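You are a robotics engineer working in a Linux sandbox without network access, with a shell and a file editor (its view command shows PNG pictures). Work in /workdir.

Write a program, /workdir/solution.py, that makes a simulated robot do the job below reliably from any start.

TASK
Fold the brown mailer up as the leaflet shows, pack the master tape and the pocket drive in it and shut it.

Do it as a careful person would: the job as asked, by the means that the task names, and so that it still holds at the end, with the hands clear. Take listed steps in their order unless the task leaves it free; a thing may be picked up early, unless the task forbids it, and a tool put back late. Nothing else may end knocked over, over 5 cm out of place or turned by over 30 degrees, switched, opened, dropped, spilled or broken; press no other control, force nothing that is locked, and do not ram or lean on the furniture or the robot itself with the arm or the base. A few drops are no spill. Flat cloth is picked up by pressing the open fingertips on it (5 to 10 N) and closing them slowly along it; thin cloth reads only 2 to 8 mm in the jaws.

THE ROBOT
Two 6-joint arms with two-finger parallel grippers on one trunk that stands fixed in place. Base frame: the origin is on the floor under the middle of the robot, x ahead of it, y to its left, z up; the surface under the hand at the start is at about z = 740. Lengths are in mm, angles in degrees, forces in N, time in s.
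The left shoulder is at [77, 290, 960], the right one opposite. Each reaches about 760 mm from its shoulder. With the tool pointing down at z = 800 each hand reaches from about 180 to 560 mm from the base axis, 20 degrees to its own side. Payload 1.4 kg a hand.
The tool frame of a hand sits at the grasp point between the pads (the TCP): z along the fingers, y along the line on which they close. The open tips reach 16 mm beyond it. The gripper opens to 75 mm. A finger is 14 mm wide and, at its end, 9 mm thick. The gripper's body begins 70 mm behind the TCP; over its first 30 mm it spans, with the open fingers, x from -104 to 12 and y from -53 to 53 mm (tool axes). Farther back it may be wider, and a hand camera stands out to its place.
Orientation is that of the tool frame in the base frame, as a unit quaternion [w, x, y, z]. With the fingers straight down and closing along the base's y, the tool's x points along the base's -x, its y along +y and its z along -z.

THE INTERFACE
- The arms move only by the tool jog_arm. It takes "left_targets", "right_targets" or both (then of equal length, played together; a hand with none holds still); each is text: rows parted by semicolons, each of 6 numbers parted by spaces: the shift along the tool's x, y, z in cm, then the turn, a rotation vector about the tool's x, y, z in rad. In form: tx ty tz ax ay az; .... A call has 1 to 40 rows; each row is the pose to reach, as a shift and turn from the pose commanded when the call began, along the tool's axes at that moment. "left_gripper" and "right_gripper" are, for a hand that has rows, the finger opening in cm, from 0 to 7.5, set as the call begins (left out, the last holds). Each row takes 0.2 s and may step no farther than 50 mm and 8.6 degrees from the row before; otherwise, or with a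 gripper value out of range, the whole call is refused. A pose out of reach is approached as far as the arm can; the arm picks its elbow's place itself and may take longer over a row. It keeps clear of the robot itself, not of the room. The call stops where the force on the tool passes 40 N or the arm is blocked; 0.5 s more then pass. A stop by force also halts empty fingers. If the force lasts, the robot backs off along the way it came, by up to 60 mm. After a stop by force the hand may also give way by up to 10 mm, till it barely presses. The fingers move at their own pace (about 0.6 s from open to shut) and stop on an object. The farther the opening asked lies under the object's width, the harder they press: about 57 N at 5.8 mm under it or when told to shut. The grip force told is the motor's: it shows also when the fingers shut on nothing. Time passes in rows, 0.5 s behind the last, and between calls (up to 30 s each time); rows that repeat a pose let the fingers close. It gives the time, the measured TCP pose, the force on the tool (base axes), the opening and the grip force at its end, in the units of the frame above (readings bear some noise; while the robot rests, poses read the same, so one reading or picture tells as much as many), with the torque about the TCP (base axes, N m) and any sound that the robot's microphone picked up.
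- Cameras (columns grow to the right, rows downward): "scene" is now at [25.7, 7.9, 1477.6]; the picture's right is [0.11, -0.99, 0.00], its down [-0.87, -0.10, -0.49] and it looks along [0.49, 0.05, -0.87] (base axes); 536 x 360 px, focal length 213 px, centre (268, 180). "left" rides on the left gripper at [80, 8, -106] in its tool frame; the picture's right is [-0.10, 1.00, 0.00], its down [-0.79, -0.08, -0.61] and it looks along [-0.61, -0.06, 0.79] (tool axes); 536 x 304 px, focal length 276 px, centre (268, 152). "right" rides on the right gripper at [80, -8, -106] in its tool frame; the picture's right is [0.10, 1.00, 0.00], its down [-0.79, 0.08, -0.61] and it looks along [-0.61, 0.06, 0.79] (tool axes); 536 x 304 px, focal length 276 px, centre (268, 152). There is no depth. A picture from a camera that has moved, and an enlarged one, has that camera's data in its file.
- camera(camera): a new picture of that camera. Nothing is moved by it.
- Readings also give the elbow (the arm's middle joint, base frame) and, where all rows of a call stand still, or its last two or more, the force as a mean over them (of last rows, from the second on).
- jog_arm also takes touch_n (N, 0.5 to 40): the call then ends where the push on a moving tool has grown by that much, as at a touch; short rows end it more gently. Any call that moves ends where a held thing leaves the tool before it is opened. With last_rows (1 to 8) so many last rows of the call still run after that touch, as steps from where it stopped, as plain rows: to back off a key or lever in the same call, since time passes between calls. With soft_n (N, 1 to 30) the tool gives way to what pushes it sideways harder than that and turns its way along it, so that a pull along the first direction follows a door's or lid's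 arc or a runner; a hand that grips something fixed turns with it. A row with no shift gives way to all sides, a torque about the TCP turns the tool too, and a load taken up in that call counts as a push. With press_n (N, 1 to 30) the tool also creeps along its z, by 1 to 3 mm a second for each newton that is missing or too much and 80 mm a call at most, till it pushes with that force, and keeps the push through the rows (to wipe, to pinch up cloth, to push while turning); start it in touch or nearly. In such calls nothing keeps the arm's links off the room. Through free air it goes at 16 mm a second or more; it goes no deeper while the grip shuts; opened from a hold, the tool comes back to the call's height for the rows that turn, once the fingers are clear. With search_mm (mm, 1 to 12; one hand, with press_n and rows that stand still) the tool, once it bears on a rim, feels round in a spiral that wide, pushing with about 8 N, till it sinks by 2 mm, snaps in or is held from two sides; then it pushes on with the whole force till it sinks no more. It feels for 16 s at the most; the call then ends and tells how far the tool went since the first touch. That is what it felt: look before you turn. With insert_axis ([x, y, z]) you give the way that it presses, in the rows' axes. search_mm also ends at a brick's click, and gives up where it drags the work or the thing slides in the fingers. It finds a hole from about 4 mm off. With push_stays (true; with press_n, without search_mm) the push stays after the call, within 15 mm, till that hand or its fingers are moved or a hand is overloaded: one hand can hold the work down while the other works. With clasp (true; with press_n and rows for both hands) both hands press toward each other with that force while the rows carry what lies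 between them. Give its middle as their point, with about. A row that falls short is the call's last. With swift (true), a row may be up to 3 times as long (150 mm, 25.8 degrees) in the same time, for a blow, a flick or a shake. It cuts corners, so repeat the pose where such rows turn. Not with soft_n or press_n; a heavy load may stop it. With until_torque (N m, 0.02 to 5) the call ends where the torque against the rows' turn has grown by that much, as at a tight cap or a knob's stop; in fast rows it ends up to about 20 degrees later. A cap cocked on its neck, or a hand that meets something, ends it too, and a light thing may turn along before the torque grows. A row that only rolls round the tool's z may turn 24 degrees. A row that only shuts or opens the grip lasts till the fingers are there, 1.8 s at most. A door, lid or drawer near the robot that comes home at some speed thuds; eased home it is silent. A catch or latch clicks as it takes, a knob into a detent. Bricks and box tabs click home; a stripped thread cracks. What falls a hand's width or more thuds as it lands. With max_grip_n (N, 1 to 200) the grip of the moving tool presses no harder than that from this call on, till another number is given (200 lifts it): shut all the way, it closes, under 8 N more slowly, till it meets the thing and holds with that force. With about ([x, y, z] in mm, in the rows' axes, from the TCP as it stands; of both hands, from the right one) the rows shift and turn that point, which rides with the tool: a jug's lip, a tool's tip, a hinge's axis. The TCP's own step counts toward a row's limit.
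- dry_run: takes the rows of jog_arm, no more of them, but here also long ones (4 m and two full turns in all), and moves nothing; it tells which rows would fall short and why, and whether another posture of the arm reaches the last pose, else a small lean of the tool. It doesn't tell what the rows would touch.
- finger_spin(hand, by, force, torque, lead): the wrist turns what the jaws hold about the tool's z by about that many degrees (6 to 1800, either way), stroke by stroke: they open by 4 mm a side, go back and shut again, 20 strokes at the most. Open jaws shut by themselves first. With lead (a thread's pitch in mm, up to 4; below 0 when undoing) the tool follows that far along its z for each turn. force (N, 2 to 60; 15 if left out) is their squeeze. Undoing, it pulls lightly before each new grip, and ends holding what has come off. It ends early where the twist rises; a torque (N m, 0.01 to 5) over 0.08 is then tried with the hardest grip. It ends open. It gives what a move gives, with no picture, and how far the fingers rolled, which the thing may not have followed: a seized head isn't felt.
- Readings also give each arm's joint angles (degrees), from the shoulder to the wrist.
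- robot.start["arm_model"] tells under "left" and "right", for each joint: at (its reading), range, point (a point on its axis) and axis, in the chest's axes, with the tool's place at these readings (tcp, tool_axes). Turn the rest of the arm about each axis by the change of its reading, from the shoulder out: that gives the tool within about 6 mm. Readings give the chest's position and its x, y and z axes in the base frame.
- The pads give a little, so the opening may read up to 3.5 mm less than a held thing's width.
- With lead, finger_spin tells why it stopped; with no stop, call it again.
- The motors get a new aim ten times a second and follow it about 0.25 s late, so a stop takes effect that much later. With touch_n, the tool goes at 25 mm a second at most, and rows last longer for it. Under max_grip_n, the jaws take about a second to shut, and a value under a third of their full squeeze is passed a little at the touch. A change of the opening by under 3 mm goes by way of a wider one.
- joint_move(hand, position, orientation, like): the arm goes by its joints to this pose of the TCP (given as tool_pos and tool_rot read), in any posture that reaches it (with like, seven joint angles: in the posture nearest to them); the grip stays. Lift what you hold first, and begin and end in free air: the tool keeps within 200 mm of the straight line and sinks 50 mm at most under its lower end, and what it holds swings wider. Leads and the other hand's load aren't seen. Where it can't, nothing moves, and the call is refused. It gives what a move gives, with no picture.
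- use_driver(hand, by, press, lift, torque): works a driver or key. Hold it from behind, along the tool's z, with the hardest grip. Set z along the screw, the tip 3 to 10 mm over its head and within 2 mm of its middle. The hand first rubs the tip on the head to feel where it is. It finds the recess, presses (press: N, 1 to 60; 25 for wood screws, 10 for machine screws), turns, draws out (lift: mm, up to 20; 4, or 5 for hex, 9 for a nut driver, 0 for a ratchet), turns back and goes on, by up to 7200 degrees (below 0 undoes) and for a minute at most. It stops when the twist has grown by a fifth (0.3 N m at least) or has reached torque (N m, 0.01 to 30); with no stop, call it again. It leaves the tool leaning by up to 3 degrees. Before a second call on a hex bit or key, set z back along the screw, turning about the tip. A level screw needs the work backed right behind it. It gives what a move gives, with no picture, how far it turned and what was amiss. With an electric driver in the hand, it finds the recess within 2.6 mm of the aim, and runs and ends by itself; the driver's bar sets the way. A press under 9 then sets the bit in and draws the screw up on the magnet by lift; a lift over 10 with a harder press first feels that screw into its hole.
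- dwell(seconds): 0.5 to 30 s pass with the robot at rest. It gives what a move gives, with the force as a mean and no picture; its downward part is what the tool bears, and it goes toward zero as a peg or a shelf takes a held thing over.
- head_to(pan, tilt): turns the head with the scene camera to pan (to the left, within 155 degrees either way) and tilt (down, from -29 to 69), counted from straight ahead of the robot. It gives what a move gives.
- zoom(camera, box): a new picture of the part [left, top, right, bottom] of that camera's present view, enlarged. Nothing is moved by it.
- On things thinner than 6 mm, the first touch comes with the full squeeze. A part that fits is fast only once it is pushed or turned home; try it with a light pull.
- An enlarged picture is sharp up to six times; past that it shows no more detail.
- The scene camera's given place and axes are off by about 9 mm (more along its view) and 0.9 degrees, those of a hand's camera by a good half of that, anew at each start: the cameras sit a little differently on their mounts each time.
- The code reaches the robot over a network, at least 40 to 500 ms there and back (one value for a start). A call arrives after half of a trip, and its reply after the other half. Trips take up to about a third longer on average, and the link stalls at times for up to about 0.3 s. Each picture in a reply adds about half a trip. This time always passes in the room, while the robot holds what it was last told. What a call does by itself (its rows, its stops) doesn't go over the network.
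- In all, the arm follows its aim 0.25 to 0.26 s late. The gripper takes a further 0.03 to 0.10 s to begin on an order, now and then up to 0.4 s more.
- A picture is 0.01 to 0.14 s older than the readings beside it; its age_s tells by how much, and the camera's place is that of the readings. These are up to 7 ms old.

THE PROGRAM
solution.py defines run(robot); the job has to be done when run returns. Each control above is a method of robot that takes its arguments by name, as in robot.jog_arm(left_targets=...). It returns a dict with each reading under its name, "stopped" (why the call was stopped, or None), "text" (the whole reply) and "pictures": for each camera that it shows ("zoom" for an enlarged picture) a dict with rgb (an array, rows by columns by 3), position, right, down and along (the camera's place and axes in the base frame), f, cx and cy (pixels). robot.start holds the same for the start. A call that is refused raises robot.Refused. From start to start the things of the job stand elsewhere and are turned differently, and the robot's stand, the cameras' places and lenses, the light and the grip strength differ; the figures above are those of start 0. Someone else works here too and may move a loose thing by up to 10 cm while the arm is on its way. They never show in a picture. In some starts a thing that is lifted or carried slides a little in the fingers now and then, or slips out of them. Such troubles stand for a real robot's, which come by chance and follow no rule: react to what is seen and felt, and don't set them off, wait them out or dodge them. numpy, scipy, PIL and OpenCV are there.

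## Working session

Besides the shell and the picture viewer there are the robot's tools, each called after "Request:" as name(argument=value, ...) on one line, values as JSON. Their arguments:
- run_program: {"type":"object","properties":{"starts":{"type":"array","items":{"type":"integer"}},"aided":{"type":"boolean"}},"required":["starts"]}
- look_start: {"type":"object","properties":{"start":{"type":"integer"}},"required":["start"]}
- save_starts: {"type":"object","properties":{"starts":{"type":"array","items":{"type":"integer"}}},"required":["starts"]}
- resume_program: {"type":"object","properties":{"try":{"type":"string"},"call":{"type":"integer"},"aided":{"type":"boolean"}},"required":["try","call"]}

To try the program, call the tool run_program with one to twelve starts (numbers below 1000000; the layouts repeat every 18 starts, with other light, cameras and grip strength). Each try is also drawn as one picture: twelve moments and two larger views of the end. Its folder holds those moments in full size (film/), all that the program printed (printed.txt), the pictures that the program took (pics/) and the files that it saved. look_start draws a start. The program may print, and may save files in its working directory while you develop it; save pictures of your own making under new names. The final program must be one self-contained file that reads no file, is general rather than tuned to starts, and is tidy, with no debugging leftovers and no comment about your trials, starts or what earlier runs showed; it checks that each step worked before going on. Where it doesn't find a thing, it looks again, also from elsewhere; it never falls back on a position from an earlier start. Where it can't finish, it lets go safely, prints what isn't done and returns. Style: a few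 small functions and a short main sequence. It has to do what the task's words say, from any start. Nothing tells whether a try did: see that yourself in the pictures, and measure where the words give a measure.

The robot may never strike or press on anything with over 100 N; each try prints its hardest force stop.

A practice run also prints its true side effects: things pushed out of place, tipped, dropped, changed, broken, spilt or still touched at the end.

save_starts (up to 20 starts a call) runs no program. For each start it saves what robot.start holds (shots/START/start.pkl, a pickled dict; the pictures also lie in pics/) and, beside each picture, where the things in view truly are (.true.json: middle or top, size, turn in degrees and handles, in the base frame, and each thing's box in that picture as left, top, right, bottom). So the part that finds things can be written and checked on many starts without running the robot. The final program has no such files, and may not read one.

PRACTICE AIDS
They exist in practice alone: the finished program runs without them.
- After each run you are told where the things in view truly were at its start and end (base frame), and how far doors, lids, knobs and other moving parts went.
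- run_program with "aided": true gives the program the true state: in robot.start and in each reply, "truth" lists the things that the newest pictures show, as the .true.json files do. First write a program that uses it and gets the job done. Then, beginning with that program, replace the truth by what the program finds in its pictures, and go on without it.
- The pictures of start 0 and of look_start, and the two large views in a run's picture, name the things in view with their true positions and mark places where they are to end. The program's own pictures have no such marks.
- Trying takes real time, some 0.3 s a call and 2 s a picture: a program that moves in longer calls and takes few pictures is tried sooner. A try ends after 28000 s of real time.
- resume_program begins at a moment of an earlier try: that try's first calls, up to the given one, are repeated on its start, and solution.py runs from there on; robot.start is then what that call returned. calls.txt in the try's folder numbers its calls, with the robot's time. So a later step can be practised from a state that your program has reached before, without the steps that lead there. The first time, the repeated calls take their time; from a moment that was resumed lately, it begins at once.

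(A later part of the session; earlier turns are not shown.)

```bash
cd /workdir; for d in runs/060_start*; do echo == $d; sed -n '/MARK wings/,$p' $d/log.txt | grep -vE '^(  TEXT|Setback)' | grep -E '^(look|push|straddle|FAILED|opened|tucked|beside|DONE|GAVE|end|shut)' | sed -E 's/box \[[^]]*\]//; s/err \[[^]]*\]//; s/ fw=[^ ]* lof=.* bw=/ bw=/' | cut -c1-170 | head -40; done | head -230
```

```text
== runs/060_start199
push 1    #388 t=817  -91/0 bw=84 l=3 tf=109 R [ 23.   54.8 147.3] F [ 0.4  0.4 -1.8] op 54.4
push 2    #389 t=818  -91/0 bw=84 l=4 tf=116 R [ 21.7  50.5 136. ] F [-1.2  1.3 -4.1] op 54.4
straddle  #390 t=820  -91/0 bw=83 l=5 tf=116 R [ 20.8  48.5 138.3] F [-1.4  2.1 -4.9] op 42.3
FAILED test #393 t=825  -91/0  R [ 20.  -12.  108.3] F [-0.5  1.5 -4.1] op 39.8 L [-243.6  -83.4  189.2] F [-0.4  0.   0.8] op 52.2
look      #399 fit 0.94  -93.6  -0.6 tilt 0 fw=87(87?) bw=84(91?) l=31(22?) tf=68(74) rfe=97(89) rbe=89(90?) rlw=88(88) row=88(90) rwt=92(79.6) riw=92(100?) lfe=100(89) l
beside 20 72 #401 t=838  -93/0 bw=91? l=20 tf=74 R [200.8  -1.1 170.4] F [ 0.   0.2 -0.4] op 74.3
look      #403 fit 0.90  -93.5  -0.5 tilt 0 fw=87(87?) bw=91(91?) l=20(20?) tf=71(74) rfe=98(89) rbe=89(90?) rlw=89(88) row=89(90) rwt=92(79.6) riw=92(100?) lfe=99(89) lb
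opened    #413 t=871  -93/0 bw=82 l=-13 tf=74 llw=99 rlw=88 R [ 13.2 -63.9 194.4] F [-0.7  0.1 -0.5] op 0.0 L [-78.3 -38.1  64.8] F [  0.4   0.2 -14.6] op 0.2
look      #416 fit 0.88  -93.4  -0.4 tilt 0 fw=85(87?) bw=83(82?) tf=71(74?) rfe=99(89) rbe=90(90?) rlw=91(88) row=90(90) rwt=91(79.7) riw=92(100) lfe=97(89) lbe=86(90) l
look      #429 fit 0.95  -91.2  -0.2 tilt 0 fw=87(88?) bw=76(82?) tf=64(73?) rfe=98(89) rbe=91(90?) rlw=89(88) row=89(90) rwt=89(79.7) riw=90(100?) lfe=98(89) lbe=86(90) 
push 1    #431 t=904  -91/0 bw=82 l=-11 tf=113 R [ 24.4  82.  149.8] F [-0.2 -0.3 -2.4] op 53.6
push 2    #432 t=906  -91/0 bw=82 l=-11 tf=116 R [ 20.4  75.7 141. ] F [-1.1  1.  -5. ] op 53.7
straddle  #433 t=908  -91/3 bw=82 l=-6 tf=116 R [ 19.3  73.8 143.6] F [-1.3  1.6 -5.5] op 38.9
tucked    #443 t=930  -91/0 fw=87 bw=91 l=91 tf=88 llw=99 rlw=89 R [ 38.5 -44.5 136.4] F [0.6 0.2 0.8] op 47.6
look      #446 fit 0.96  -91.4  -0.4 tilt 0 fw=88(87?) bw=92(91?) l=88(91?) tf=87(88?) rfe=99(89) rbe=91(90?) rlw=89(89) row=89(90) rwt=88(79.7) riw=89(100) lfe=99(89) lb
beside 92 76 #448 t=939  -91/0 bw=91? l=91 tf=88 R [200.7  -2.  169.3] F [ 0.1 -0.1  0.2] op 74.5
look      #450 fit 0.86  -91.4  -0.4 tilt 0 fw=87(87?) bw=92(91?) l=88(91?) tf=76(88?) rfe=100(89) rbe=91(90?) rlw=89(89) row=89(90) rwt=88(79.7) riw=90(100) lfe=100(89) 
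shut      #457 t=970  -92/0 fw=90 bw=90 l=93 tf=87 llw=99 rlw=89 R [ -8.9 -17.  129.9] F [ 0.7 -0.2  1.1] op 0.2
look      #460 fit 0.85  -92.5  -0.5 tilt 0 fw=87(90?) bw=92(90?) l=67(93?) tf=78(87?) rfe=98(90) rbe=91(90?) rlw=87(89) row=89(90) rwt=89(79.7) riw=90(100) lfe=101(90) l
beside 92 76 #462 t=978  -92/0 bw=90? l=93 tf=87 R [200.9  -1.3 169. ] F [ 0.2 -0.1  0.4] op 75.1
look      #464 fit 0.88  -92.5  -0.5 tilt 0 fw=86(90?) bw=91(90?) l=92(93?) tf=79(87?) rfe=99(90) rbe=91(90?) rlw=88(89) row=88(90) rwt=88(79.7) riw=91(100) lfe=101(90) l
look      #466 fit 0.95  -92.5  -0.5 tilt 0 fw=87(90?) bw=91(90?) l=89(93?) tf=85(87?) rfe=101(90) rbe=91(90?) rlw=88(89) row=89(90) rwt=88(79.7) riw=90(100) lfe=102(90) 
end       #466 t=994  -92/0 fw=90? bw=90? l=93? tf=87? llw=99 rlw=89
DONE
== runs/060_start200
push 1    #373 t=790  -89/0 bw=83 l=4 tf=106 R [ 24.   51.4 147.8] F [-0.3  0.2 -2.3] op 53.9
push 2    #374 t=792  -89/0 bw=83 l=5 tf=116 R [ 21.3  48.4 134.8] F [-1.   1.  -4.1] op 54.1
straddle  #375 t=793  -89/1 bw=83 l=6 tf=116 R [ 21.5  45.9 136.4] F [-1.5  1.8 -4.7] op 43.7
tucked    #385 t=816  -89/0 fw=82 bw=91 l=92 tf=87 llw=101 rlw=101 R [ 35.  -42.5 134.7] F [0.3 0.1 0.5] op 47.8
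look      #388 fit 0.94  -88.4  0.6 tilt 0 fw=82(82?) bw=91(91?) l=91(92?) tf=88(87?) rfe=98(90) rbe=84(90?) rlw=101(101) row=87(90) rwt=90(80.5) riw=90(99) lfe=96(90) lb
beside 92 72 #390 t=825  -89/0 bw=91 l=92 tf=87? R [201.3   0.1 170.9] F [-0.1  0.1 -0.5] op 74.9
look      #392 fit 0.79  -88.4  0.6 tilt 0 fw=82(82?) bw=91(91?) l=92(92?) tf=72(87?) rfe=99(90) rbe=84(90?) rlw=101(101) row=87(90) rwt=90(80.5) riw=90(99) lfe=98(90) lb
look      #392 fit 0.79  -88.4  0.6 tilt 0 fw=84(82?) bw=94(91?) l=89(92?) tf=83(87?) rfe=99(90) rbe=84(90?) rlw=101(101) row=87(90) rwt=91(80.5) riw=90(99) lfe=97(90) lb
look      #392 fit 0.58  -88.5  0.5 tilt 0 fw=82(82?) bw=90(91?) l=92(92?) tf=72(87?) rfe=98(90) rbe=85(90?) rlw=101(101) row=83(90) rwt=90(80.5) riw=89(99) lfe=96(90) lb
shut      #399 t=856  -89/0 fw=90 bw=91 l=92 tf=88 llw=101 rlw=101 R [ -6.9 -16.7 128.5] F [ 0.7 -0.2  1.1] op 0.2
look      #402 fit 0.92  -88.4  0.6 tilt 0 fw=85(90?) bw=92(91?) l=64(92?) tf=72(88?) rfe=101(90) rbe=84(90?) rlw=100(101) row=87(90) rwt=90(80.5) riw=90(99) lfe=100(90) 
beside 92 72 #404 t=866  -89/0 bw=91 l=92 tf=88? R [199.7  -0.2 169.1] F [ 0.2 -0.2  0.5] op 75.0
look      #406 fit 0.79  -88.4  0.6 tilt 0 fw=86(90?) bw=91(91?) l=92(92?) tf=72(88?) rfe=102(90) rbe=84(90?) rlw=100(101) row=87(90) rwt=91(80.5) riw=91(99) lfe=99(90) l
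look      #406 fit 0.77  -88.3  0.7 tilt 0 fw=86(90?) bw=93(91?) l=85(92?) tf=84(88?) rfe=102(90) rbe=84(90?) rlw=100(101) row=88(90) rwt=91(80.5) riw=90(99) lfe=99(90) l
look      #406 fit 0.52  -88.4  0.6 tilt 0 fw=84(90?) bw=89(91?) l=92(92?) tf=71(88?) rfe=102(90) rbe=84(90?) rlw=100(101) row=87(90) rwt=92(80.5) riw=91(99) lfe=101(90) 
look      #408 fit 0.80  -88.4  0.6 tilt 0 fw=85(90?) bw=91(91?) l=91(92?) tf=70(88?) rfe=102(90) rbe=83(90?) rlw=100(101) row=87(90) rwt=92(80.5) riw=92(99) lfe=101(90) 
look      #408 fit 0.77  -88.3  0.7 tilt 0 fw=85(90?) bw=94(91?) l=87(92?) tf=84(88?) rfe=101(90) rbe=84(90?) rlw=100(101) row=87(90) rwt=92(80.5) riw=91(99) lfe=99(90) l
look      #408 fit 0.54  -88.5  0.5 tilt 0 fw=84(90?) bw=90(91?) l=91(92?) tf=70(88?) rfe=102(90) rbe=83(90?) rlw=100(101) row=87(90) rwt=93(80.5) riw=92(99) lfe=100(90) 
end       #408 t=884  -89/0 fw=90? bw=91? l=92? tf=88? llw=101 rlw=101
DONE
== runs/060_start201
look      #520 fit 0.84  -91.0  1.0 tilt 0 fw=88(89?) bw=83(82?) tf=72(48) rfe=96(89) rbe=86(89?) rlw=102(103) row=87(90) rwt=93(78.9) riw=87(100?) lfe=99(89) lbe=84(89) 
push 1    #522 t=1028  -92/0 bw=82 l=5 tf=100 R [ 22.7  61.3 152.1] F [-0.4 -0.  -2.8] op 53.9
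push 2    #523 t=1029  -92/0 bw=82 l=5 tf=115 R [ 20.9  58.1 135.8] F [-0.7  0.7 -4. ] op 54.1
straddle  #524 t=1031  -92/1 bw=82 l=5 tf=116 R [ 20.2  54.8 139.7] F [-0.8  1.2 -5. ] op 38.3
tucked    #534 t=1054  -91/0 fw=84 bw=91 l=91 tf=88 llw=101 rlw=103 R [ 34.9 -45.7 133.8] F [0.7 0.1 0.7] op 47.6
look      #537 fit 0.84  -89.9  1.1 tilt 0 fw=88(84?) bw=91(91?) l=90(91?) tf=85(88?) rfe=96(90) rbe=86(90?) rlw=102(103) row=86(90) rwt=93(78.9) riw=87(100) lfe=101(90) 
beside 92 64 #539 t=1063  -91/0 bw=91 l=91 tf=88? R [202.   -1.6 170. ] F [-0.1  0.1 -0.2] op 74.5
look      #541 fit 0.72  -89.9  1.1 tilt 0 fw=88(84?) bw=91(91?) l=91(91?) tf=64(88?) rfe=97(90) rbe=86(90?) rlw=102(103) row=85(90) rwt=94(78.9) riw=88(100) lfe=101(90) 
look      #541 fit 0.55  -89.8  1.2 tilt 0 fw=88(84?) bw=91(91?) l=92(91?) tf=64(88?) rfe=96(90) rbe=87(90?) rlw=102(103) row=84(90) rwt=91(78.9) riw=85(100) lfe=101(90) 
look      #541 fit 0.55  -89.8  1.2 tilt 0 fw=89(84?) bw=91(91?) l=91(91?) tf=64(88?) rfe=98(90) rbe=86(90?) rlw=102(103) row=86(90) rwt=95(78.9) riw=89(100) lfe=102(90) 
shut      #548 t=1094  -91/0 fw=89 bw=91 l=92 tf=88 llw=101 rlw=103 R [ -8.3 -21.2 129.6] F [0.4 0.  0.6] op 0.0
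look      #551 fit 0.88  -90.1  0.9 tilt 0 fw=86(89?) bw=92(91?) l=62(92?) tf=65(88?) rfe=98(90) rbe=86(90?) rlw=101(103) row=87(90) rwt=93(78.9) riw=86(100) lfe=102(90) 
beside 96 64 #553 t=1103  -91/0 bw=91 l=92 tf=88? R [199.4  -1.4 172.8] F [-0.2  0.4 -1.5] op 75.0
look      #555 fit 0.81  -90.2  0.8 tilt 0 fw=88(89?) bw=91(91?) l=90(92?) tf=64(88?) rfe=101(90) rbe=86(90?) rlw=101(103) row=88(90) rwt=92(78.9) riw=86(100) lfe=102(90)
look      #555 fit 0.60  -90.2  0.8 tilt 0 fw=84(89?) bw=88(91?) l=95(92?) tf=64(88?) rfe=100(90) rbe=86(90?) rlw=101(103) row=87(90) rwt=93(78.9) riw=86(100) lfe=102(90)
look      #555 fit 0.44  -90.2  0.8 tilt 0 fw=85(89?) bw=88(91?) l=92(92?) tf=63(88?) rfe=100(90) rbe=86(90?) rlw=101(103) row=88(90) rwt=93(78.9) riw=86(100) lfe=100(90)
look      #557 fit 0.80  -90.1  0.9 tilt 0 fw=87(89?) bw=92(91?) l=89(92?) tf=64(88?) rfe=102(90) rbe=86(90?) rlw=101(103) row=88(90) rwt=92(78.9) riw=86(100) lfe=103(90)
look      #557 fit 0.63  -90.1  0.9 tilt 0 fw=90(89?) bw=90(91?) l=88(92?) tf=64(88?) rfe=102(90) rbe=86(90?) rlw=101(103) row=88(90) rwt=91(78.9) riw=85(100) lfe=103(90)
look      #557 fit 0.52  -90.2  0.8 tilt 0 fw=87(89?) bw=88(91?) l=87(92?) tf=63(88?) rfe=102(90) rbe=86(90?) rlw=101(103) row=88(90) rwt=92(78.9) riw=85(100) lfe=101(90)
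end       #557 t=1121  -91/0 fw=89? bw=91? l=92? tf=88? llw=101 rlw=103
DONE
== runs/060_start203
push 1    #359 t=856  -91/0 bw=83 l=4 tf=107 R [ 24.   60.6 150.9] F [-0.5  0.1 -2.6] op 54.4
push 2    #360 t=858  -91/0 bw=83 l=6 tf=116 R [ 23.3  56.8 139.2] F [-2.1  1.2 -5.1] op 54.9
straddle  #361 t=860  -91/0 bw=82 l=6 tf=116 R [ 21.8  50.9 143.1] F [-1.9  1.8 -5.8] op 36.1
FAILED test #368 t=871  -90/0  R [ 24.9 -31.1  78.2] F [ 1.4 -1.4 -2.7] op 48.1 L [-247.8  -80.9  189.3] F [-0.4 -0.   0.6] op 51.8
look      #371 fit 0.85  -90.6  -0.6 tilt 0 fw=81(82?) bw=83(91?) l=50(54?) tf=66(88?) rfe=97(90) rbe=83(90) rlw=100(101) row=89(90) rwt=90(78.8) riw=89(100) lfe=98(90) l
beside 40 68 #373 t=882  -90/0 bw=91 l=38 tf=69 R [200.2  -0.9 170.4] F [ 0.   0.1 -0.3] op 74.9
look      #375 fit 0.87  -90.6  -0.6 tilt 0 fw=79(82?) bw=92(91?) l=37(38?) tf=69(69?) rfe=98(90) rbe=83(90) rlw=101(101) row=89(90) rwt=90(78.8) riw=89(100) lfe=98(90) l
opened    #385 t=919  -94/0 bw=91 l=29 tf=68 llw=101 rlw=101 R [ 13.6 -54.3 196.1] F [ 1.4 -0.4  1.6] op 0.1 L [-111.2  -69.1   19.6] F [ 0.6  0.4 -1.7] op 0.0
look      #388 fit 0.78  -94.4  -0.4 tilt 0 fw=79(82?) bw=85(91?) l=39(29?) tf=69(68) rfe=98(90) rbe=83(90) rlw=102(101) row=89(90) rwt=90(78.8) riw=89(100) lfe=98(90) lb
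look      #388 fit 0.78  -94.2  -0.2 tilt 0 fw=80(82?) bw=83(91?) l=42(29?) tf=68(68) rfe=97(90) rbe=83(90) rlw=102(101) row=89(90) rwt=90(78.8) riw=89(100) lfe=98(90) lb
look      #388 fit 0.85  -94.3  -0.3 tilt 0 fw=79(82?) bw=88(91?) l=34(29?) tf=69(68) rfe=98(90) rbe=83(90) rlw=101(101) row=89(90) rwt=90(78.8) riw=89(100) lfe=98(90) lb
beside 28 72 #390 t=933  -94/0 bw=91 l=29 tf=68 R [200.   -0.2 171.2] F [-0.1  0.1 -0.6] op 74.9
look      #392 fit 0.94  -94.3  -0.3 tilt 0 fw=79(82?) bw=91(91?) l=29(29?) tf=72(68) rfe=98(90) rbe=83(90) rlw=103(101) row=89(90) rwt=90(78.8) riw=89(100) lfe=98(90) lb
opened    #402 t=969  -94/0 bw=82 l=-2 tf=69 llw=101 rlw=101 R [ 13.9 -56.1 194.8] F [ 0.3 -0.1  0.5] op 0.0 L [-79.1 -37.3  65.8] F [  1.    0.5 -14. ] op 0.0
look      #405 fit 0.89  -94.1  -0.1 tilt 0 fw=80(82?) bw=81(82?) tf=72(69?) rfe=97(89) rbe=84(89) rlw=100(101) row=88(90) rwt=90(78.7) riw=89(100) lfe=98(90) lbe=89(90) 
look      #418 fit 0.95  -91.1  -0.1 tilt 0 fw=87(89?) bw=81(82?) tf=65(69) rfe=97(89) rbe=84(89?) rlw=100(101) row=88(90) rwt=90(78.7) riw=89(100) lfe=98(89) lbe=89(90) 
push 1    #420 t=1007  -91/0 bw=82 l=22 tf=71 R [ 22.5  69.2 153.3] F [-0.  -0.4 -2.8] op 53.7
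push 2    #421 t=1009  -91/0 bw=82 l=27 tf=69 R [ 20.6  59.4 143.1] F [-1.3  1.  -5.3] op 54.1
straddle  #422 t=1011  -91/0 bw=82 l=25 tf=69 R [ 19.   56.1 146.3] F [-1.4  2.1 -6.2] op 32.8
tucked    #432 t=1036  -101/0 fw=89 bw=91 l=52 tf=55 llw=101 rlw=101 R [ 29.2 -42.5 139.8] F [0.6 0.1 0.6] op 48.4
look      #435 fit 0.39  -100.6  0.4 tilt 0 fw=86(89?) bw=92(91?) l=36(52?) tf=87(55) rfe=97(90?) rbe=84(90) rlw=98(101) row=89(90) rwt=89(78.7) riw=88(100) lfe=98(90) lb
look      #435 fit 0.37  -100.5  0.5 tilt 0 fw=86(89?) bw=91(91?) l=36(52?) tf=88(55) rfe=96(90?) rbe=84(90) rlw=99(101) row=88(90) rwt=90(78.7) riw=89(100) lfe=98(90) lb
look      #435 fit 0.36  -100.9  0.1 tilt 0 fw=88(89?) bw=91(91?) l=35(52?) tf=87(55) rfe=96(90?) rbe=84(90) rlw=100(101) row=87(90) rwt=90(78.7) riw=89(100) lfe=98(90) l
look      #436 fit 0.89  -100.7  0.3 tilt 0 fw=87(89?) bw=92(91?) l=56(52?) tf=84(55) rfe=98(90?) rbe=85(90) rlw=101(101) row=89(90) rwt=89(78.7) riw=88(100) lfe=98(90) l
beside 52 60 #438 t=1061  -101/0 bw=91? l=52 tf=55 R [200.2  -0.7 170.4] F [-0.1  0.2 -0.4] op 75.3
look      #440 fit 0.89  -100.7  0.3 tilt 0 fw=86(89?) bw=93(91?) l=50(52?) tf=60(55) rfe=99(90?) rbe=85(90) rlw=103(101) row=89(90) rwt=88(78.7) riw=87(100) lfe=98(90) l
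opened    #450 t=1099  -101/0 bw=82 l=-5 tf=69 llw=101 rlw=101 R [ 12.4 -49.8 210.2] F [ 0.5 -0.3  0.5] op 0.1 L [-81.4 -36.5  63.8] F [  1.6   0.6 -14. ] op 0.0
look      #453 fit 0.80  -100.5  0.5 tilt 0 fw=88(89?) bw=84(82?) l=9(-5?) tf=59(69) rfe=97(90?) rbe=85(89) rlw=104(101) row=88(90) rwt=90(78.7) riw=89(100) lfe=98(90) lb
look      #453 fit 0.59  -100.6  0.4 tilt 0 fw=87(89?) bw=84(82?) l=51(-5?) tf=59(69) rfe=96(90?) rbe=85(89) rlw=103(101) row=86(90) rwt=87(78.7) riw=86(100) lfe=98(90) l
look      #453 fit 0.69  -100.1  0.9 tilt 0 fw=86(89?) bw=81(82?) l=80(-5?) tf=61(69) rfe=97(90?) rbe=86(89) rlw=103(101) row=88(90) rwt=90(78.7) riw=89(100) lfe=97(90) l
look      #466 fit 0.94  -90.4  -0.4 tilt 0 fw=88(90?) bw=75(82?) l=9(-4?) tf=60(69) rfe=97(90) rbe=86(89?) rlw=100(101) row=89(90) rwt=90(78.7) riw=89(100) lfe=98(90) lb
push 1    #468 t=1141  -90/0 bw=82 l=22 tf=69 R [ 21.2  69.1 153.7] F [-0.4  0.5 -3.5] op 54.6
push 2    #469 t=1142  -90/0 bw=82 l=26 tf=69 R [ 20.7  60.9 143. ] F [-2.   1.8 -5.8] op 54.8
straddle  #470 t=1145  -90/10 bw=82 l=37 tf=69 R [ 19.1  62.9 142.5] F [-1.3  1.8 -5.9] op 37.1
tucked    #480 t=1170  -103/0 fw=90 bw=91 l=48 tf=59 llw=101 rlw=101 R [ 36.2 -35.8 140.2] F [ 0.6 -0.2  0.9] op 47.9
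look      #483 fit 0.32  -102.3  0.7 tilt 0 fw=88(90?) bw=90(91?) l=35(48?) tf=88(59) rfe=97(90?) rbe=86(90) rlw=100(101) row=87(90) rwt=89(78.7) riw=89(100) lfe=98(90) l
look      #483 fit 0.38  -101.3  1.7 tilt 0 fw=88(90?) bw=92(91?) l=37(48?) tf=88(59) rfe=99(90?) rbe=86(90) rlw=95(101) row=89(90) rwt=89(78.7) riw=88(100) lfe=98(90) lb
look      #483 fit 0.30  -102.2  0.8 tilt 0 fw=89(90?) bw=91(91?) l=35(48?) tf=87(59) rfe=95(90?) rbe=86(90) rlw=100(101) row=87(90) rwt=90(78.7) riw=89(100) lfe=98(90) l
look      #484 fit 0.89  -103.4  -0.4 tilt 0 fw=86(90?) bw=92(91?) l=51(48?) tf=87(59) rfe=98(90?) rbe=86(90) rlw=101(101) row=89(90) rwt=90(78.7) riw=89(100) lfe=98(90) 
beside 48 64 #486 t=1190  -103/0 bw=91? l=48 tf=59 R [200.    0.  169.9] F [0.2 0.1 0.1] op 75.1
== runs/060_start204
push 1    #382 t=765  -88/0 bw=84 l=3 tf=103 R [ 24.4  60.2 151. ] F [-1.   0.5 -2.9] op 54.4
push 2    #383 t=767  -88/0 bw=84 l=5 tf=115 R [ 22.5  56.6 137.8] F [-1.5  0.9 -4.5] op 54.3
straddle  #384 t=769  -88/1 bw=83 l=5 tf=116 R [ 21.8  53.  142.8] F [-1.9  1.6 -5.8] op 34.5
FAILED test #392 t=780  -87/1  R [ 32.  -30.4  70.7] F [ 3.  -3.8  1.3] op 47.6 L [-246.6  -70.   190.5] F [-0.1  0.  -0.3] op 52.1
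look      #397 fit 0.29  -80.4  5.6 tilt 0 fw=83(82?) bw=83(91?) l=63(57?) tf=54(72) rfe=97(90) rbe=83(90) rlw=101(102) row=85(90) rwt=90(80.7) riw=90(99) lfe=101(90) lbe
look      #397 fit 0.46  -85.9  0.1 tilt 0 fw=82(82?) bw=90(91?) l=62(57?) tf=54(72) rfe=97(90) rbe=83(90) rlw=101(102) row=84(90) rwt=90(80.7) riw=90(99) lfe=100(90) lbe
< truncated lines 117-118 >
...e=
beside 48 68 #400 t=806  -86/0 bw=91 l=41 tf=72 R [201.   -3.5 169.6] F [0.  0.1 0.1] op 74.7
look      #402 fit 0.86  -85.6  0.4 tilt 0 fw=79(82?) bw=92(91?) l=49(41?) tf=67(72) rfe=98(90) rbe=83(90) rlw=101(102) row=88(90) rwt=90(80.7) riw=90(99) lfe=97(90) lbe=
opened    #412 t=839  -86/0 bw=82 l=-6 tf=72 llw=102 rlw=102 R [ 13.4 -52.1 199.1] F [ 1.4 -0.3  1.7] op 0.0 L [-77.  -37.1  67.6] F [ -0.2  -0.4 -14.1] op 0.0
look      #415 fit 0.85  -85.9  0.1 tilt 0 fw=81(82?) bw=84(82?) l=7(-6?) tf=66(72?) rfe=98(89) rbe=83(89) rlw=101(102) row=89(90) rwt=90(80.7) riw=89(99) lfe=96(90) lbe=
look      #428 fit 0.93  -90.5  0.5 tilt 0 fw=86(88?) bw=77(82?) l=5(-4?) tf=64(71) rfe=96(89) rbe=84(89?) rlw=100(102) row=88(90) rwt=90(80.7) riw=90(99) lfe=98(89) lbe=
push 1    #430 t=872  -91/0 bw=82 l=15 tf=79 R [ 21.7  72.6 156.5] F [-0.6 -0.3 -3.7] op 54.1
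push 2    #431 t=873  -91/0 bw=82 l=23 tf=72 R [ 20.2  63.4 142. ] F [-1.4  1.3 -5.3] op 54.0
straddle  #432 t=875  -91/2 bw=82 l=23 tf=72 R [ 19.3  61.6 147. ] F [-1.5  1.7 -6.7] op 31.7
tucked    #442 t=897  -105/0 fw=89 bw=91 l=50 tf=58 llw=102 rlw=102 R [ 35.5 -45.3 138. ] F [0.7 0.2 0.8] op 48.1
look      #445 fit 0.28  -101.7  3.3 tilt 0 fw=86(89?) bw=90(91?) l=36(50?) tf=88(58) rfe=96(89?) rbe=84(90) rlw=100(102) row=86(90) rwt=90(80.7) riw=90(98) lfe=98(89) lb
look      #445 fit 0.25  -100.9  4.1 tilt 0 fw=87(89?) bw=91(91?) l=36(50?) tf=88(58) rfe=96(89?) rbe=84(90) rlw=100(102) row=86(90) rwt=90(80.7) riw=90(98) lfe=98(89) lb
look      #445 fit 0.23  -93.7  11.3 tilt 0 fw=85(89?) bw=91(91?) l=36(50?) tf=88(58) rfe=98(89?) rbe=84(90) rlw=100(102) row=89(90) rwt=88(80.7) riw=88(98) lfe=98(89) lb
look      #446 fit 0.84  -104.8  0.2 tilt 0 fw=87(89?) bw=92(91?) l=54(50?) tf=85(58) rfe=96(89?) rbe=85(90) rlw=102(102) row=88(90) rwt=89(80.7) riw=88(98) lfe=98(89) lb
look      #446 fit 0.80  -104.9  0.1 tilt 0 fw=86(89?) bw=92(91?) l=48(50?) tf=86(58) rfe=96(89?) rbe=85(90) rlw=102(102) row=88(90) rwt=88(80.7) riw=87(98) lfe=98(89) lb
look      #446 fit 0.70  -104.8  0.2 tilt 0 fw=78(89?) bw=93(91?) l=23(50?) tf=89(58) rfe=97(89?) rbe=85(90) rlw=98(102) row=90(90) rwt=89(80.7) riw=89(98) lfe=97(89) lbe
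beside 56 52 #448 t=922  -105/0 bw=91? l=50 tf=58 R [199.7   0.2 171.3] F [-0.1  0.4 -1.2] op 74.9
look      #450 fit 0.82  -104.9  0.1 tilt 0 fw=87(89?) bw=92(91?) l=55(50?) tf=51(58) rfe=97(89?) rbe=86(90) rlw=104(102) row=88(90) rwt=89(80.7) riw=89(98) lfe=98(89) lb
look      #450 fit 0.61  -105.0  -0.0 tilt 0 fw=85(89?) bw=92(91?) l=55(50?) tf=51(58) rfe=97(89?) rbe=86(90) rlw=103(102) row=88(90) rwt=89(80.7) riw=89(98) lfe=98(89) l
look      #450 fit 0.56  -104.7  0.3 tilt 0 fw=89(89?) bw=92(91?) l=55(50?) tf=52(58) rfe=98(89?) rbe=87(90) rlw=100(102) row=94(90) rwt=87(80.7) riw=86(98) lfe=98(89) lb
opened    #460 t=957  -105/0 bw=91 l=39 tf=60 llw=102 rlw=102 R [ 13.  -45.7 218.1] F [ 0.7 -0.1  0.5] op 0.0 L [-81.  -40.4  65.8] F [  0.4  -0.4 -14.2] op 0.0
look      #463 fit 0.82  -104.9  0.1 tilt 0 fw=86(89?) bw=91(91?) l=40(39?) tf=54(60) rfe=96(89?) rbe=86(90) rlw=106(102) row=87(90) rwt=90(80.7) riw=90(98) lfe=98(90) lb
look      #463 fit 0.77  -104.8  0.2 tilt 0 fw=87(89?) bw=83(91?) l=53(39?) tf=51(60) rfe=94(89?) rbe=86(90) rlw=104(102) row=86(90) rwt=90(80.7) riw=90(98) lfe=98(90) lb
look      #463 fit 0.75  -104.9  0.1 tilt 0 fw=87(89?) bw=91(91?) l=56(39?) tf=49(60) rfe=96(89?) rbe=86(90) rlw=106(102) row=87(90) rwt=90(80.7) riw=89(98) lfe=98(90) lb
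beside 44 60 #465 t=969  -105/0 bw=91? l=39 tf=60 R [199.8  -0.2 169.9] F [0.  0.1 0. ] op 75.2
look      #467 fit 0.80  -104.7  0.3 tilt 0 fw=85(89?) bw=92(91?) l=39(39?) tf=60(60) rfe=96(89?) rbe=86(90) rlw=107(102) row=87(90) rwt=90(80.7) riw=90(98) lfe=99(90) lb
look      #467 fit 0.54  -104.8  0.2 tilt 0 fw=85(89?) bw=92(91?) l=46(39?) tf=59(60) rfe=94(89?) rbe=87(90) rlw=106(102) row=85(90) rwt=92(80.7) riw=92(98) lfe=98(90) lb
look      #467 fit 0.52  -100.5  4.5 tilt 0 fw=88(89?) bw=93(91?) l=40(39?) tf=58(60) rfe=93(89?) rbe=86(90) rlw=104(102) row=85(90) rwt=91(80.7) riw=91(98) lfe=98(90) lb
opened    #477 t=1004  -105/0 bw=82 l=-5 tf=72 llw=102 rlw=102 R [ 12.9 -51.2 208.2] F [ 0.8 -0.2  0.7] op 0.1 L [-81.2 -39.3  65.6] F [  0.7  -0.1 -14.4] op 0.0
look      #480 fit 0.77  -104.8  0.2 tilt 0 fw=87(89?) bw=85(82?) l=9(-5?) tf=60(72?) rfe=96(89) rbe=86(90) rlw=108(102) row=87(90) rwt=90(80.7) riw=89(98) lfe=98(89) lbe
look      #480 fit 0.88  -104.9  0.1 tilt 0 fw=86(89?) bw=80(82?) tf=66(72?) rfe=95(89) rbe=86(90) rlw=100(102) row=87(90) rwt=90(80.7) riw=89(98) lfe=99(89) lbe=86(90) l
look      #493 fit 0.93  -90.5  0.5 tilt 0 fw=88(89?) bw=80(82?) tf=67(71) rfe=96(89) rbe=86(90?) rlw=100(102) row=88(90) rwt=90(80.7) riw=90(98) lfe=98(89) lbe=87(90) ll
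push 1    #495 t=1040  -91/0 bw=82 l=21 tf=73 R [ 24.2  70.7 150.5] F [-0.4 -0.1 -2.5] op 54.4
== runs/060_start206
push 1    #358 t=819  -89/0 bw=85 l=7 tf=94 R [ 20.8  55.3 155.8] F [-0.7  0.5 -3.3] op 53.5
push 2    #359 t=821  -89/0 bw=85 l=8 tf=116 R [ 19.6  51.3 138.5] F [-0.9  1.  -4.2] op 53.6
straddle  #360 t=823  -89/0 bw=85 l=6 tf=116 R [ 18.4  46.8 143.6] F [-1.4  2.  -5.5] op 33.6
FAILED test #364 t=830  -88/0  R [ 20.1 -15.8 107.8] F [-0.7  0.7 -2.9] op 32.1 L [-254.9  -79.1  189.6] F [-0.1  0.   0.4] op 51.4
look      #372 fit 0.89  -91.9  -0.9 tilt 0 fw=83(86?) bw=84(91?) l=61(32?) tf=46(68?) rfe=88(89) rbe=83(90?) rlw=101(101) row=88(90) rwt=91(79.2) riw=89(100) lfe=98(89) 
beside 28 68 #374 t=850  -91/0 bw=91? l=27 tf=68 R [201.5  -1.2 171.1] F [-0.2  0.2 -0.7] op 75.0
look      #376 fit 0.94  -91.8  -0.8 tilt 0 fw=82(86?) bw=90(91?) l=29(27?) tf=69(68?) rfe=88(89) rbe=83(90?) rlw=101(101) row=89(90) rwt=91(79.2) riw=88(100) lfe=98(89) 
opened    #386 t=885  -91/0 bw=83 l=-3 tf=68 llw=101 rlw=101 R [ 13.1 -55.8 198.5] F [0.3 0.  0.4] op 0.2 L [-78.8 -37.6  63.9] F [  0.1  -0.5 -14.1] op 0.0
look      #389 fit 0.88  -91.8  -0.8 tilt 0 fw=84(86?) bw=81(83?) tf=69(68?) rfe=88(89) rbe=83(90?) rlw=100(101) row=89(90) rwt=91(79.2) riw=88(100) lfe=98(89) lbe=84(89?
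look      #402 fit 0.92  -91.0  -1.0 tilt 0 fw=90(89?) bw=81(83?) tf=63(68) rfe=87(89?) rbe=84(90?) rlw=100(101) row=88(90?) rwt=91(79.2) riw=88(100?) lfe=99(89) lbe=84(8
push 1    #404 t=922  -90/0 bw=83 l=13 tf=81 R [ 20.5  68.4 158.5] F [-0.8 -0.  -3.6] op 53.6
push 2    #405 t=924  -90/0 bw=83 l=19 tf=81 R [ 17.8  59.8 149.2] F [-1.5  1.4 -6.3] op 53.5
straddle  #406 t=926  -90/0 bw=82 l=16 tf=92 R [ 17.1  57.3 154.6] F [-2.2  2.1 -7.5] op 32.4
tucked    #416 t=950  -86/0 fw=90 bw=91? l=52 tf=55 llw=101 rlw=101 R [ 24.8 -51.2 142.4] F [1.1 0.1 1.2] op 48.5
look      #419 fit 0.95  -86.3  -0.3 tilt 0 fw=87(90?) bw=92(91?) l=54(52?) tf=84(55?) rfe=87(90) rbe=84(90?) rlw=101(101) row=89(90?) rwt=91(79.2) riw=88(100?) lfe=100(9
beside 52 56 #421 t=960  -86/0 bw=91? l=52 tf=55 R [201.9  -1.4 171.4] F [-0.2  0.1 -0.8] op 75.1
look      #423 fit 0.97  -86.4  -0.4 tilt 0 fw=86(90?) bw=93(91?) l=51(52?) tf=58(55?) rfe=87(90) rbe=84(90?) rlw=101(101) row=89(90?) rwt=90(79.2) riw=88(100?) lfe=101(9
opened    #433 t=996  -86/0 bw=91 l=47 tf=66 llw=101 rlw=101 R [ 15.5 -51.  209.3] F [-0.3  0.1  0.2] op 0.0 L [-79.1 -38.7  63.7] F [  0.9  -0.4 -14.6] op 0.1
look      #436 fit 0.84  -86.3  -0.3 tilt 0 fw=86(90?) bw=85(91?) l=57(47?) tf=59(66?) rfe=87(90) rbe=84(90?) rlw=102(101) row=89(90?) rwt=90(79.3) riw=87(100?) lfe=101(9
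look      #436 fit 0.87  -86.2  -0.2 tilt 0 fw=86(90?) bw=92(91?) l=61(47?) tf=59(66?) rfe=87(90) rbe=84(90?) rlw=102(101) row=89(90?) rwt=90(79.3) riw=87(100?) lfe=103(9
beside 48 68 #438 t=1008  -86/0 bw=91? l=47 tf=66 R [201.6   0.7 170.6] F [-0.1  0.1 -0.4] op 74.9
look      #440 fit 0.97  -86.4  -0.4 tilt 0 fw=86(90?) bw=93(91?) l=45(47?) tf=68(66?) rfe=86(90) rbe=84(90?) rlw=103(101) row=89(90?) rwt=90(79.3) riw=87(100?) lfe=104(9
opened    #450 t=1044  -86/0 bw=91 l=50 tf=68 llw=101 rlw=101 R [ 14.4 -53.7 198.8] F [ 0.6 -0.2  0.8] op 0.0 L [-79.4 -39.3  63.4] F [  0.6  -0.7 -14.3] op 0.1
look      #453 fit 0.84  -86.2  -0.2 tilt 0 fw=86(90?) bw=84(91?) l=62(50?) tf=67(68?) rfe=86(90) rbe=84(90?) rlw=103(101) row=89(90?) rwt=90(79.3) riw=87(100?) lfe=104(9
beside 52 68 #455 t=1055  -86/0 bw=91? l=50 tf=68 R [200.6  -0.7 169.5] F [-0.  -0.1  0.2] op 75.1
look      #457 fit 0.96  -86.3  -0.3 tilt 0 fw=86(90?) bw=93(91?) l=48(50?) tf=70(68?) rfe=86(90) rbe=84(90?) rlw=104(101) row=89(90?) rwt=90(79.3) riw=87(100?) lfe=104(9
opened    #467 t=1093  -86/0 bw=83 l=1 tf=68 llw=101 rlw=101 R [ 13.9 -51.5 200.7] F [-0.4  0.3 -0. ] op 0.0 L [-79.4 -37.7  63.8] F [  0.5  -0.2 -14.4] op 0.1
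look      #470 fit 0.95  -86.2  -0.2 tilt 0 fw=88(90?) bw=84(83?) tf=65(68?) rfe=86(90) rbe=84(90?) rlw=101(101) row=89(90?) rwt=91(79.3) riw=88(100?) lfe=98(90) lbe=85(8
look      #483 fit 0.92  -90.4  -0.4 tilt 0 fw=89(90?) bw=84(83?) tf=65(68) rfe=86(90?) rbe=84(90?) rlw=100(101) row=89(90?) rwt=91(79.3) riw=88(100?) lfe=98(90) lbe=83(8
push 1    #485 t=1129  -90/0 bw=83 l=27 tf=70 R [ 23.6  59.3 149.6] F [-0.1 -0.2 -2.1] op 53.8
push 2    #486 t=1131  -90/0 bw=83 l=32 tf=68 R [ 21.7  51.7 138.2] F [-1.5  1.5 -4.5] op 54.1
straddle  #487 t=1134  -90/0 bw=84 l=24 tf=68 R [ 23.7  63.5 118.6] F [ 0.9 -0.5 -0.4] op 33.0
tucked    #497 t=1159  -126/0 fw=90? bw=91 l=10 tf=68 llw=101 rlw=101 R [ 55.1 -41.  117.1] F [ 1.3 -0.1  1.6] op 47.7
look      #500 fit 0.19  -92.9  33.1 tilt 0 fw=88(90) bw=91(91?) l=35(10) tf=88(68) rfe=85(90?) rbe=84(90?) rlw=100(101?) row=89(90?) rwt=92(79.3?) riw=89(100?) lfe=97(90
look      #500 fit 0.21  -93.1  32.9 tilt 0 fw=90(90) bw=91(91?) l=36(10) tf=88(68) rfe=86(90?) rbe=84(90?) rlw=100(101?) row=90(90?) rwt=90(79.3?) riw=87(100?) lfe=97(90
look      #500 fit 0.19  -93.2  32.8 tilt 0 fw=90(90) bw=92(91?) l=36(10) tf=87(68) rfe=86(90?) rbe=84(90?) rlw=100(101?) row=91(90?) rwt=91(79.3?) riw=88(100?) lfe=99(90
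look      #501 fit 0.89  -126.9  -0.9 tilt 0 fw=88(90) bw=93(91?) l=7(10) tf=86(68) rfe=85(90?) rbe=85(90?) rlw=99(101?) row=89(90?) rwt=91(79.3?) riw=88(100?) lfe=99(90)
FAILED the fingers missed the front wall #504 t=1186  -133/0  R [247.2 191.4 190.4] F [ 0.1  0.2 -0.1] op 47.7 L [-28.2 -51.6  34.6] F [ 0.3 -0.   0.1] op 0.0
look      #510 fit 0.24  -128.3  4.7 tilt 0 fw=90(90?) bw=101(91?) l=8(10) tf=86(68) rfe=84(90?) rbe=85(90) rlw=98(101) row=89(90) rwt=91(79.3) riw=88(100) lfe=99(90) lbe
look      #510 fit 0.29  -119.1  13.9 tilt 0 fw=88(90?) bw=101(91?) l=7(10) tf=86(68) rfe=86(90?) rbe=84(90) rlw=98(101) row=90(90) rwt=91(79.3) riw=88(100) lfe=100(90) l
== runs/060_start208
push 1    #357 t=704  -89/0 bw=83 l=4 tf=105 R [ 24.2  62.8 150.8] F [-0.4  0.1 -2.7] op 53.9
push 2    #358 t=705  -89/0 bw=83 l=4 tf=116 R [ 23.5  58.3 137.8] F [-1.9  1.4 -4.8] op 54.0
straddle  #359 t=708  -89/2 bw=82 l=5 tf=116 R [ 22.   54.5 140.8] F [-1.7  2.  -5.4] op 37.3
tucked    #369 t=728  -88/0 fw=82 bw=91 l=91 tf=88 llw=101 rlw=99 R [ 36.8 -45.2 134.4] F [ 0.8 -0.   1. ] op 47.5
look      #372 fit 0.94  -87.2  0.8 tilt 0 fw=82(82?) bw=91(91?) l=91(91?) tf=84(88?) rfe=98(90) rbe=85(90?) rlw=98(99) row=89(90) rwt=90(80.4) riw=89(99) lfe=100(90) lbe
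beside 96 72 #374 t=736  -88/0 bw=91? l=91 tf=88? R [201.3  -0.6 169.8] F [ 0.   0.1 -0. ] op 74.5
look      #376 fit 0.84  -87.1  0.9 tilt 0 fw=82(82?) bw=91(91?) l=91(91?) tf=72(88?) rfe=99(90) rbe=85(90?) rlw=98(99) row=89(90) rwt=90(80.4) riw=89(99) lfe=100(90) lbe
look      #376 fit 0.82  -87.1  0.9 tilt 0 fw=84(82?) bw=92(91?) l=93(91?) tf=81(88?) rfe=101(90) rbe=85(90?) rlw=98(99) row=89(90) rwt=91(80.4) riw=90(99) lfe=99(90) lbe
look      #376 fit 0.60  -87.0  1.0 tilt 0 fw=86(82?) bw=91(91?) l=93(91?) tf=71(88?) rfe=100(90) rbe=85(90?) rlw=98(99) row=89(90) rwt=89(80.4) riw=88(99) lfe=99(90) lbe
shut      #383 t=766  -90/0 fw=89 bw=91 l=92 tf=88 llw=101 rlw=99 R [ -8.3 -18.8 128. ] F [ 0.8 -0.3  1.4] op 0.2
look      #386 fit 0.86  -89.0  1.0 tilt 0 fw=86(89?) bw=92(91?) l=67(92?) tf=75(88?) rfe=99(90) rbe=85(90?) rlw=98(99) row=89(90) rwt=90(80.4) riw=90(99) lfe=101(90) lbe
beside 92 76 #388 t=775  -90/0 bw=91? l=92 tf=88? R [202.   -0.2 169.7] F [0.1 0.1 0. ] op 74.7
look      #390 fit 0.85  -89.1  0.9 tilt 0 fw=86(89?) bw=91(91?) l=92(92?) tf=79(88?) rfe=101(90) rbe=85(90?) rlw=98(99) row=89(90) rwt=89(80.4) riw=89(99) lfe=101(90) lb
look      #392 fit 0.88  -89.2  0.8 tilt 0 fw=86(89?) bw=91(91?) l=91(92?) tf=84(88?) rfe=101(90) rbe=85(90?) rlw=98(99) row=89(90) rwt=88(80.4) riw=89(99) lfe=101(90) lb
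end       #392 t=791  -90/0 fw=89? bw=91? l=92? tf=88? llw=101 rlw=99
DONE
== runs/060_start210
push 1    #358 t=726  -90/0 bw=86 l=8 tf=92 R [ 20.2  54.7 157.6] F [-0.  -0.3 -3.7] op 53.8
push 2    #359 t=728  -90/0 bw=86 l=9 tf=115 R [ 19.8  52.4 141.2] F [-1.6  1.2 -5.3] op 53.7
straddle  #360 t=730  -90/0 bw=86 l=5 tf=116 R [ 18.   47.8 147.4] F [-1.6  2.  -6.7] op 31.7
tucked    #370 t=751  -91/0 fw=82 bw=91 l=91 tf=88 llw=101 rlw=101 R [ 31.2 -57.4 134.7] F [0.9 0.1 1.1] op 48.1
look      #373 fit 0.98  -90.8  0.2 tilt 0 fw=82(82?) bw=91(91?) l=90(91?) tf=85(88?) rfe=98(90) rbe=82(90?) rlw=96(101?) row=88(90) rwt=90(81.4) riw=89(98) lfe=100(90) l
beside 96 72 #375 t=759  -91/0 bw=91? l=91 tf=88? R [200.   -1.8 171. ] F [ 0.1  0.2 -0.6] op 75.2
look      #377 fit 0.81  -90.8  0.2 tilt 0 fw=81(82?) bw=92(91?) l=91(91?) tf=72(88?) rfe=100(90) rbe=83(90?) rlw=96(101?) row=89(90) rwt=89(81.4) riw=89(98) lfe=100(90) 
look      #377 fit 0.82  -90.8  0.2 tilt 0 fw=84(82?) bw=92(91?) l=93(91?) tf=81(88?) rfe=100(90) rbe=82(90?) rlw=96(101?) row=88(90) rwt=90(81.4) riw=89(98) lfe=100(90) 
look      #377 fit 0.64  -90.7  0.3 tilt 0 fw=86(82?) bw=92(91?) l=91(91?) tf=70(88?) rfe=100(90) rbe=82(90?) rlw=96(101?) row=88(90) rwt=89(81.4) riw=88(98) lfe=102(90) 
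shut      #384 t=788  -91/0 fw=89 bw=91 l=92 tf=88 llw=101 rlw=101 R [ -7.7 -17.4 130.5] F [ 0.9 -0.3  1.5] op 0.2
look      #387 fit 0.92  -90.9  0.1 tilt 0 fw=87(89?) bw=91(91?) l=91(92?) tf=84(88?) rfe=101(90) rbe=82(90?) rlw=96(101?) row=88(90) rwt=89(81.4) riw=89(98) lfe=103(90) 
beside 92 76 #389 t=798  -91/0 bw=91? l=92 tf=88? R [200.1  -2.  171.6] F [ 0.1  0.3 -0.8] op 75.3
look      #391 fit 0.85  -90.9  0.1 tilt 0 fw=86(89?) bw=91(91?) l=91(92?) tf=80(88?) rfe=104(90) rbe=82(90?) rlw=96(101?) row=88(90) rwt=89(81.4) riw=90(98) lfe=103(90) 
look      #393 fit 0.92  -91.0  0.0 tilt 0 fw=86(89?) bw=91(91?) l=92(92?) tf=84(88?) rfe=104(90) rbe=82(90?) rlw=96(101?) row=88(90) rwt=89(81.4) riw=90(98) lfe=104(90) 
end       #393 t=814  -91/0 fw=89? bw=91? l=92? tf=88? llw=101 rlw=101?
DONE
== runs/060_start211
push 1    #385 t=841  -90/0 bw=84 l=4 tf=107 R [ 23.8  56.2 148.8] F [ 0.   0.1 -2.2] op 54.8
push 2    #386 t=843  -90/0 bw=84 l=5 tf=116 R [ 22.5  51.5 135.4] F [-1.  1. -4.] op 54.4
straddle  #387 t=845  -90/2 bw=83 l=6 tf=116 R [ 20.9  50.2 138.7] F [-1.1  1.6 -4.9] op 40.4
FAILED test #395 t=859  -88/5  R [ 24.1 -29.5  75.6] F [ 1.3 -1.  -2.2] op 47.7 L [-250.4  -78.5  190.3] F [-0.  -0.1 -0.1] op 51.7
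```

```bash
cd /workdir; for d in runs/060_start2{04,11,13,14,15}* runs/060_start203; do echo == $d; sed -n '/MARK wings/,$p' $d/log.txt | grep -E '^(look|push|straddle|tucked)' | awk '/^look/{l=$0; next} /^push 1/{match(l,/ bw=[^ ]*( l=[^ ]*)?/); printf "%s |", substr(l,RSTART,RLENGTH)} {match($0,/ l=[^ ]* tf=[^ ]*/); printf "%s |", substr($0,RSTART,RLENGTH)} /^straddle/{printf " op %s |", $NF} /^tucked/{print ""}'; echo; done 2>/dev/null | cut -c1-260; ls -d runs/060*
```

```text
== runs/060_start204
 | l=3 tf=103 | l=5 tf=115 | l=5 tf=116 | op 34.5 | bw=77(82?) l=5(-4?) | l=15 tf=79 | l=23 tf=72 | l=23 tf=72 | op 31.7 | l=50 tf=58 |
 bw=80(82?) | l=21 tf=73 | l=25 tf=72 | l=26 tf=72 | op 32.2 | l=48 tf=58 |

== runs/060_start211
 | l=4 tf=107 | l=5 tf=116 | l=6 tf=116 | op 40.4 | bw=83(82?) | l=26 tf=73 | l=29 tf=72 | l=23 tf=72 | op 32.2 | l=11 tf=71 |
 bw=85(88?) l=9(3?) | l=29 tf=72 | l=33 tf=72 | l=26 tf=71 | op 32.0 | l=49 tf=58 |
 bw=80(82?) l=14(10?) | l=24 tf=92 | l=27 tf=116 | l=39 tf=116 | op 32.5 | l=86 tf=87 |

== runs/060_start213
 | l=4 tf=108 | l=5 tf=116 | l=6 tf=116 | op 38.1 | bw=82(82?) l=12(-2?) | l=4 tf=72 | l=-4 tf=72 | l=-5 tf=72 | op 50.8 | l=-13 tf=80 |

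== runs/060_start214
 bw=85(84?) | l=5 tf=106 | l=6 tf=116 | l=8 tf=116 | op 38.9 | l=91 tf=88 |

== runs/060_start215
 | l=4 tf=108 | l=5 tf=115 | l=6 tf=116 | op 36.1 | bw=75(82?) l=8(-4?) | l=20 tf=76 | l=24 tf=74 | l=27 tf=74 | op 32.8 | l=50 tf=59 |
 bw=74(82?) l=8(-5?) | l=18 tf=74 | l=23 tf=74 | l=38 tf=74 | op 32.2 | l=50 tf=61 |
 bw=74(82?) l=9(-5?) | l=20 tf=76 | l=24 tf=74 | l=47 tf=74 | op 33.1 | l=48 tf=63 |

== runs/060_start203
 | l=4 tf=107 | l=6 tf=116 | l=6 tf=116 | op 36.1 | bw=81(82?) | l=22 tf=71 | l=27 tf=69 | l=25 tf=69 | op 32.8 | l=52 tf=55 |
 bw=75(82?) l=9(-4?) | l=22 tf=69 | l=26 tf=69 | l=37 tf=69 | op 37.1 | l=48 tf=59 |

runs/060_start199
runs/060_start200
runs/060_start201
runs/060_start203
runs/060_start204
runs/060_start206
runs/060_start208
runs/060_start210
runs/060_start211
runs/060_start213
runs/060_start214
runs/060_start215
```

```bash
cd /workdir; grep -n "def recover" -A14 src/a_core.py; grep -n "def move" -A48 src/a_core.py; grep -n "^def by_finger" -A8 src/*.py; sed -n '416,421p' runs/060_start203/calls.txt | cut -c1-120; head -3 runs/060_start203/calls.txt | cut -c1-200; grep -n "^#41[4-8]" runs/060_start203/replies.txt; grep -n "MARK" runs/060_start203/log.txt; grep -n "^#35[2-7]" runs/060_start203/replies.txt
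```

```text
270:    def recover(self):
271-        """Tells both arms anew where to be, in the base frame. They must be in free air."""
272-        for arm in self.arm.values() if self.lost else ():
273-            tcp = arm.sent @ Frame(-TIP * Z)
274-            x, y, z, w = Rotation.from_matrix(tcp.R).as_quat().tolist()
275-            like = np.insert(np.degrees(arm.q), 2, 0).tolist()
276-            with suppress(self.robot.Refused):
277-                self.note(self.robot.joint_move(hand=arm.name, position=tcp.p.tolist(), orientation=[w, x, y, z], like=like))
278-        self.lost = False
218:    def move(self, ways, frame=Frame(), speed=100, grip=None):
219-        """Takes the hands through their waypoints together."""
220-        rows = {side: self.plan(self.arm[side], way, frame, speed) for side, way in ways.items()}
221-        count = max(len(r) for r in rows.values())
222-        rows = {side: [r[i * len(r) // count] for i in range(count)] for side, r in rows.items()}
223-        first, lack = 0, 0
224-        while first < count:
225-            reply = self.jog({side: own[first:first + 40] for side, own in rows.items()}, grip)
226-            short = re.search(r'row (\d+):.*short by ([\d.]+) mm', reply['text'])  # such a row is its call's last
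227-            last = min(count, first + (int(short[1]) if short else 40))
228-            for side, own in rows.items():
229-                arm = self.arm[side]
230-                arm.sent, arm.aim, arm.push = own[last - 1]
231-            if reply['stopped']:
232-                return self.go_on(reply['stopped'], {side: own[first:] for side, own in rows.items()}, speed)
233-            first, lack = last, lack + (float(short[2]) + 1 if short else 0)
234-            self.lost |= lack > 0
235-            if lack > 20 and first < count:
236-                raise Failed('a move fell short')
237-
238-    def jog(self, rows, grip):
239-        call = {}
240-        for side, own in rows.items():
241-            arm = self.arm[side]
242-            steps = [(arm.sent @ Frame(-TIP * Z)).inverse() @ row[0] @ Frame(-TIP * Z) for row in own]
243-            call[arm.name + '_targets'] = '; '.join('%.3f %.3f %.3f %.5f %.5f %.5f' % (*s.p / 10, *rotvec(s.R)) for s in steps)
244-            if grip is not None:
245-                call[arm.name + '_gripper'] = grip / 10
246-        return self.note(self.robot.jog_arm(**call))
247-
248-    def go_on(self, why, rows, speed):
249-        """After a stop both arms go slack. A move that stopped only because card slid from the fingers is taken up again."""
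250-        ways = {side: [(arm.aim, arm.push)] for side, arm in self.arm.items()}
251-        for arm in self.arm.values():
252-            arm.settle()
253-        self.lost = True
254-        row = re.search(r'row (\d+).*left the tool', why)
255-        if not row:
256-            raise Failed('a move was stopped')
257-        self.move({**ways, **{side: [r[1:] for r in own[int(row[1]) - 1:]] for side, own in rows.items()}}, speed=speed)
258-
259-    def grip(self, side, opening, force=200):
260-        """Opens or shuts the fingers while the hand stands still, and gives the opening that they come to."""
261-        call = {NAME[side] + '_targets': '0 0 0 0 0 0', NAME[side] + '_gripper': opening / 10}
262-        reply = self.note(self.robot.jog_arm(**call, max_grip_n=force))
263-        if reply['stopped']:
264-            self.go_on(reply['stopped'], {}, 100)
265-        return self.arm[side].opening
266-
src/p_fold.py:128:def by_finger(side, point, R, opening, push=(0, 0, 0)):
src/p_fold.py-129-    """The waypoint that puts the middle of one finger's tip on a point: the inner finger, or the front one if the hand is rolled."""
src/p_fold.py-130-    return at(point + R @ (0, -side * (opening / 2 + 4), 4), R, push)
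src/p_fold.py-131-
src/p_fold.py-132-
src/p_fold.py-133-def behind_strip(side, outer, bend, across=0., along=0., gap=5):
src/p_fold.py-134-    """The waypoint that lays the inner finger on the end of a side flap whose two upper creases share the bend."""
src/p_fold.py-135-    parts, slope = side_parts(side), outer + bend
src/p_fold.py-136-    frame = panel_frames(dict(zip(parts, (outer, bend / 2, bend / 2))))[parts[2]]
416 995.5 s jog_arm
417 998.5 s jog_arm
418 998.9 s zoom
419 1004.7 s jog_arm
420 1007.0 s jog_arm
421 1008.8 s jog_arm
1 1.2 s head_to
2 4.0 s jog_arm
3 5.1 s joint_move
7860:#414 sent [array([ 314., -273.,  948.]), array([335.,  47., 798.])]
7884:#415 sent [array([ 314., -273.,  948.]), array([335.,  47., 798.])]
7906:#416 sent [array([ 314., -273.,  948.]), array([335.,  58., 867.])]
7929:#417 sent [array([ 313., -273.,  949.]), array([334.,  59., 870.])]
31:MARK placed 76
48:MARK back 127
64:MARK ears 178
97:MARK tray 256
116:MARK packed 295
125:MARK tuck 314
143:MARK wings 357
6652:#352 sent [array([278., -69., 732.]), array([445., 181., 870.])]
6674:#353 sent [array([333., -17., 800.]), array([445., 181., 870.])]
6698:#354 sent [array([333., -17., 800.]), array([445., 181., 870.])]
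6720:#355 sent [array([329., -77., 834.]), array([445., 181., 870.])]
6743:#356 sent [array([ 330., -101.,  847.]), array([444., 179., 873.])]
```

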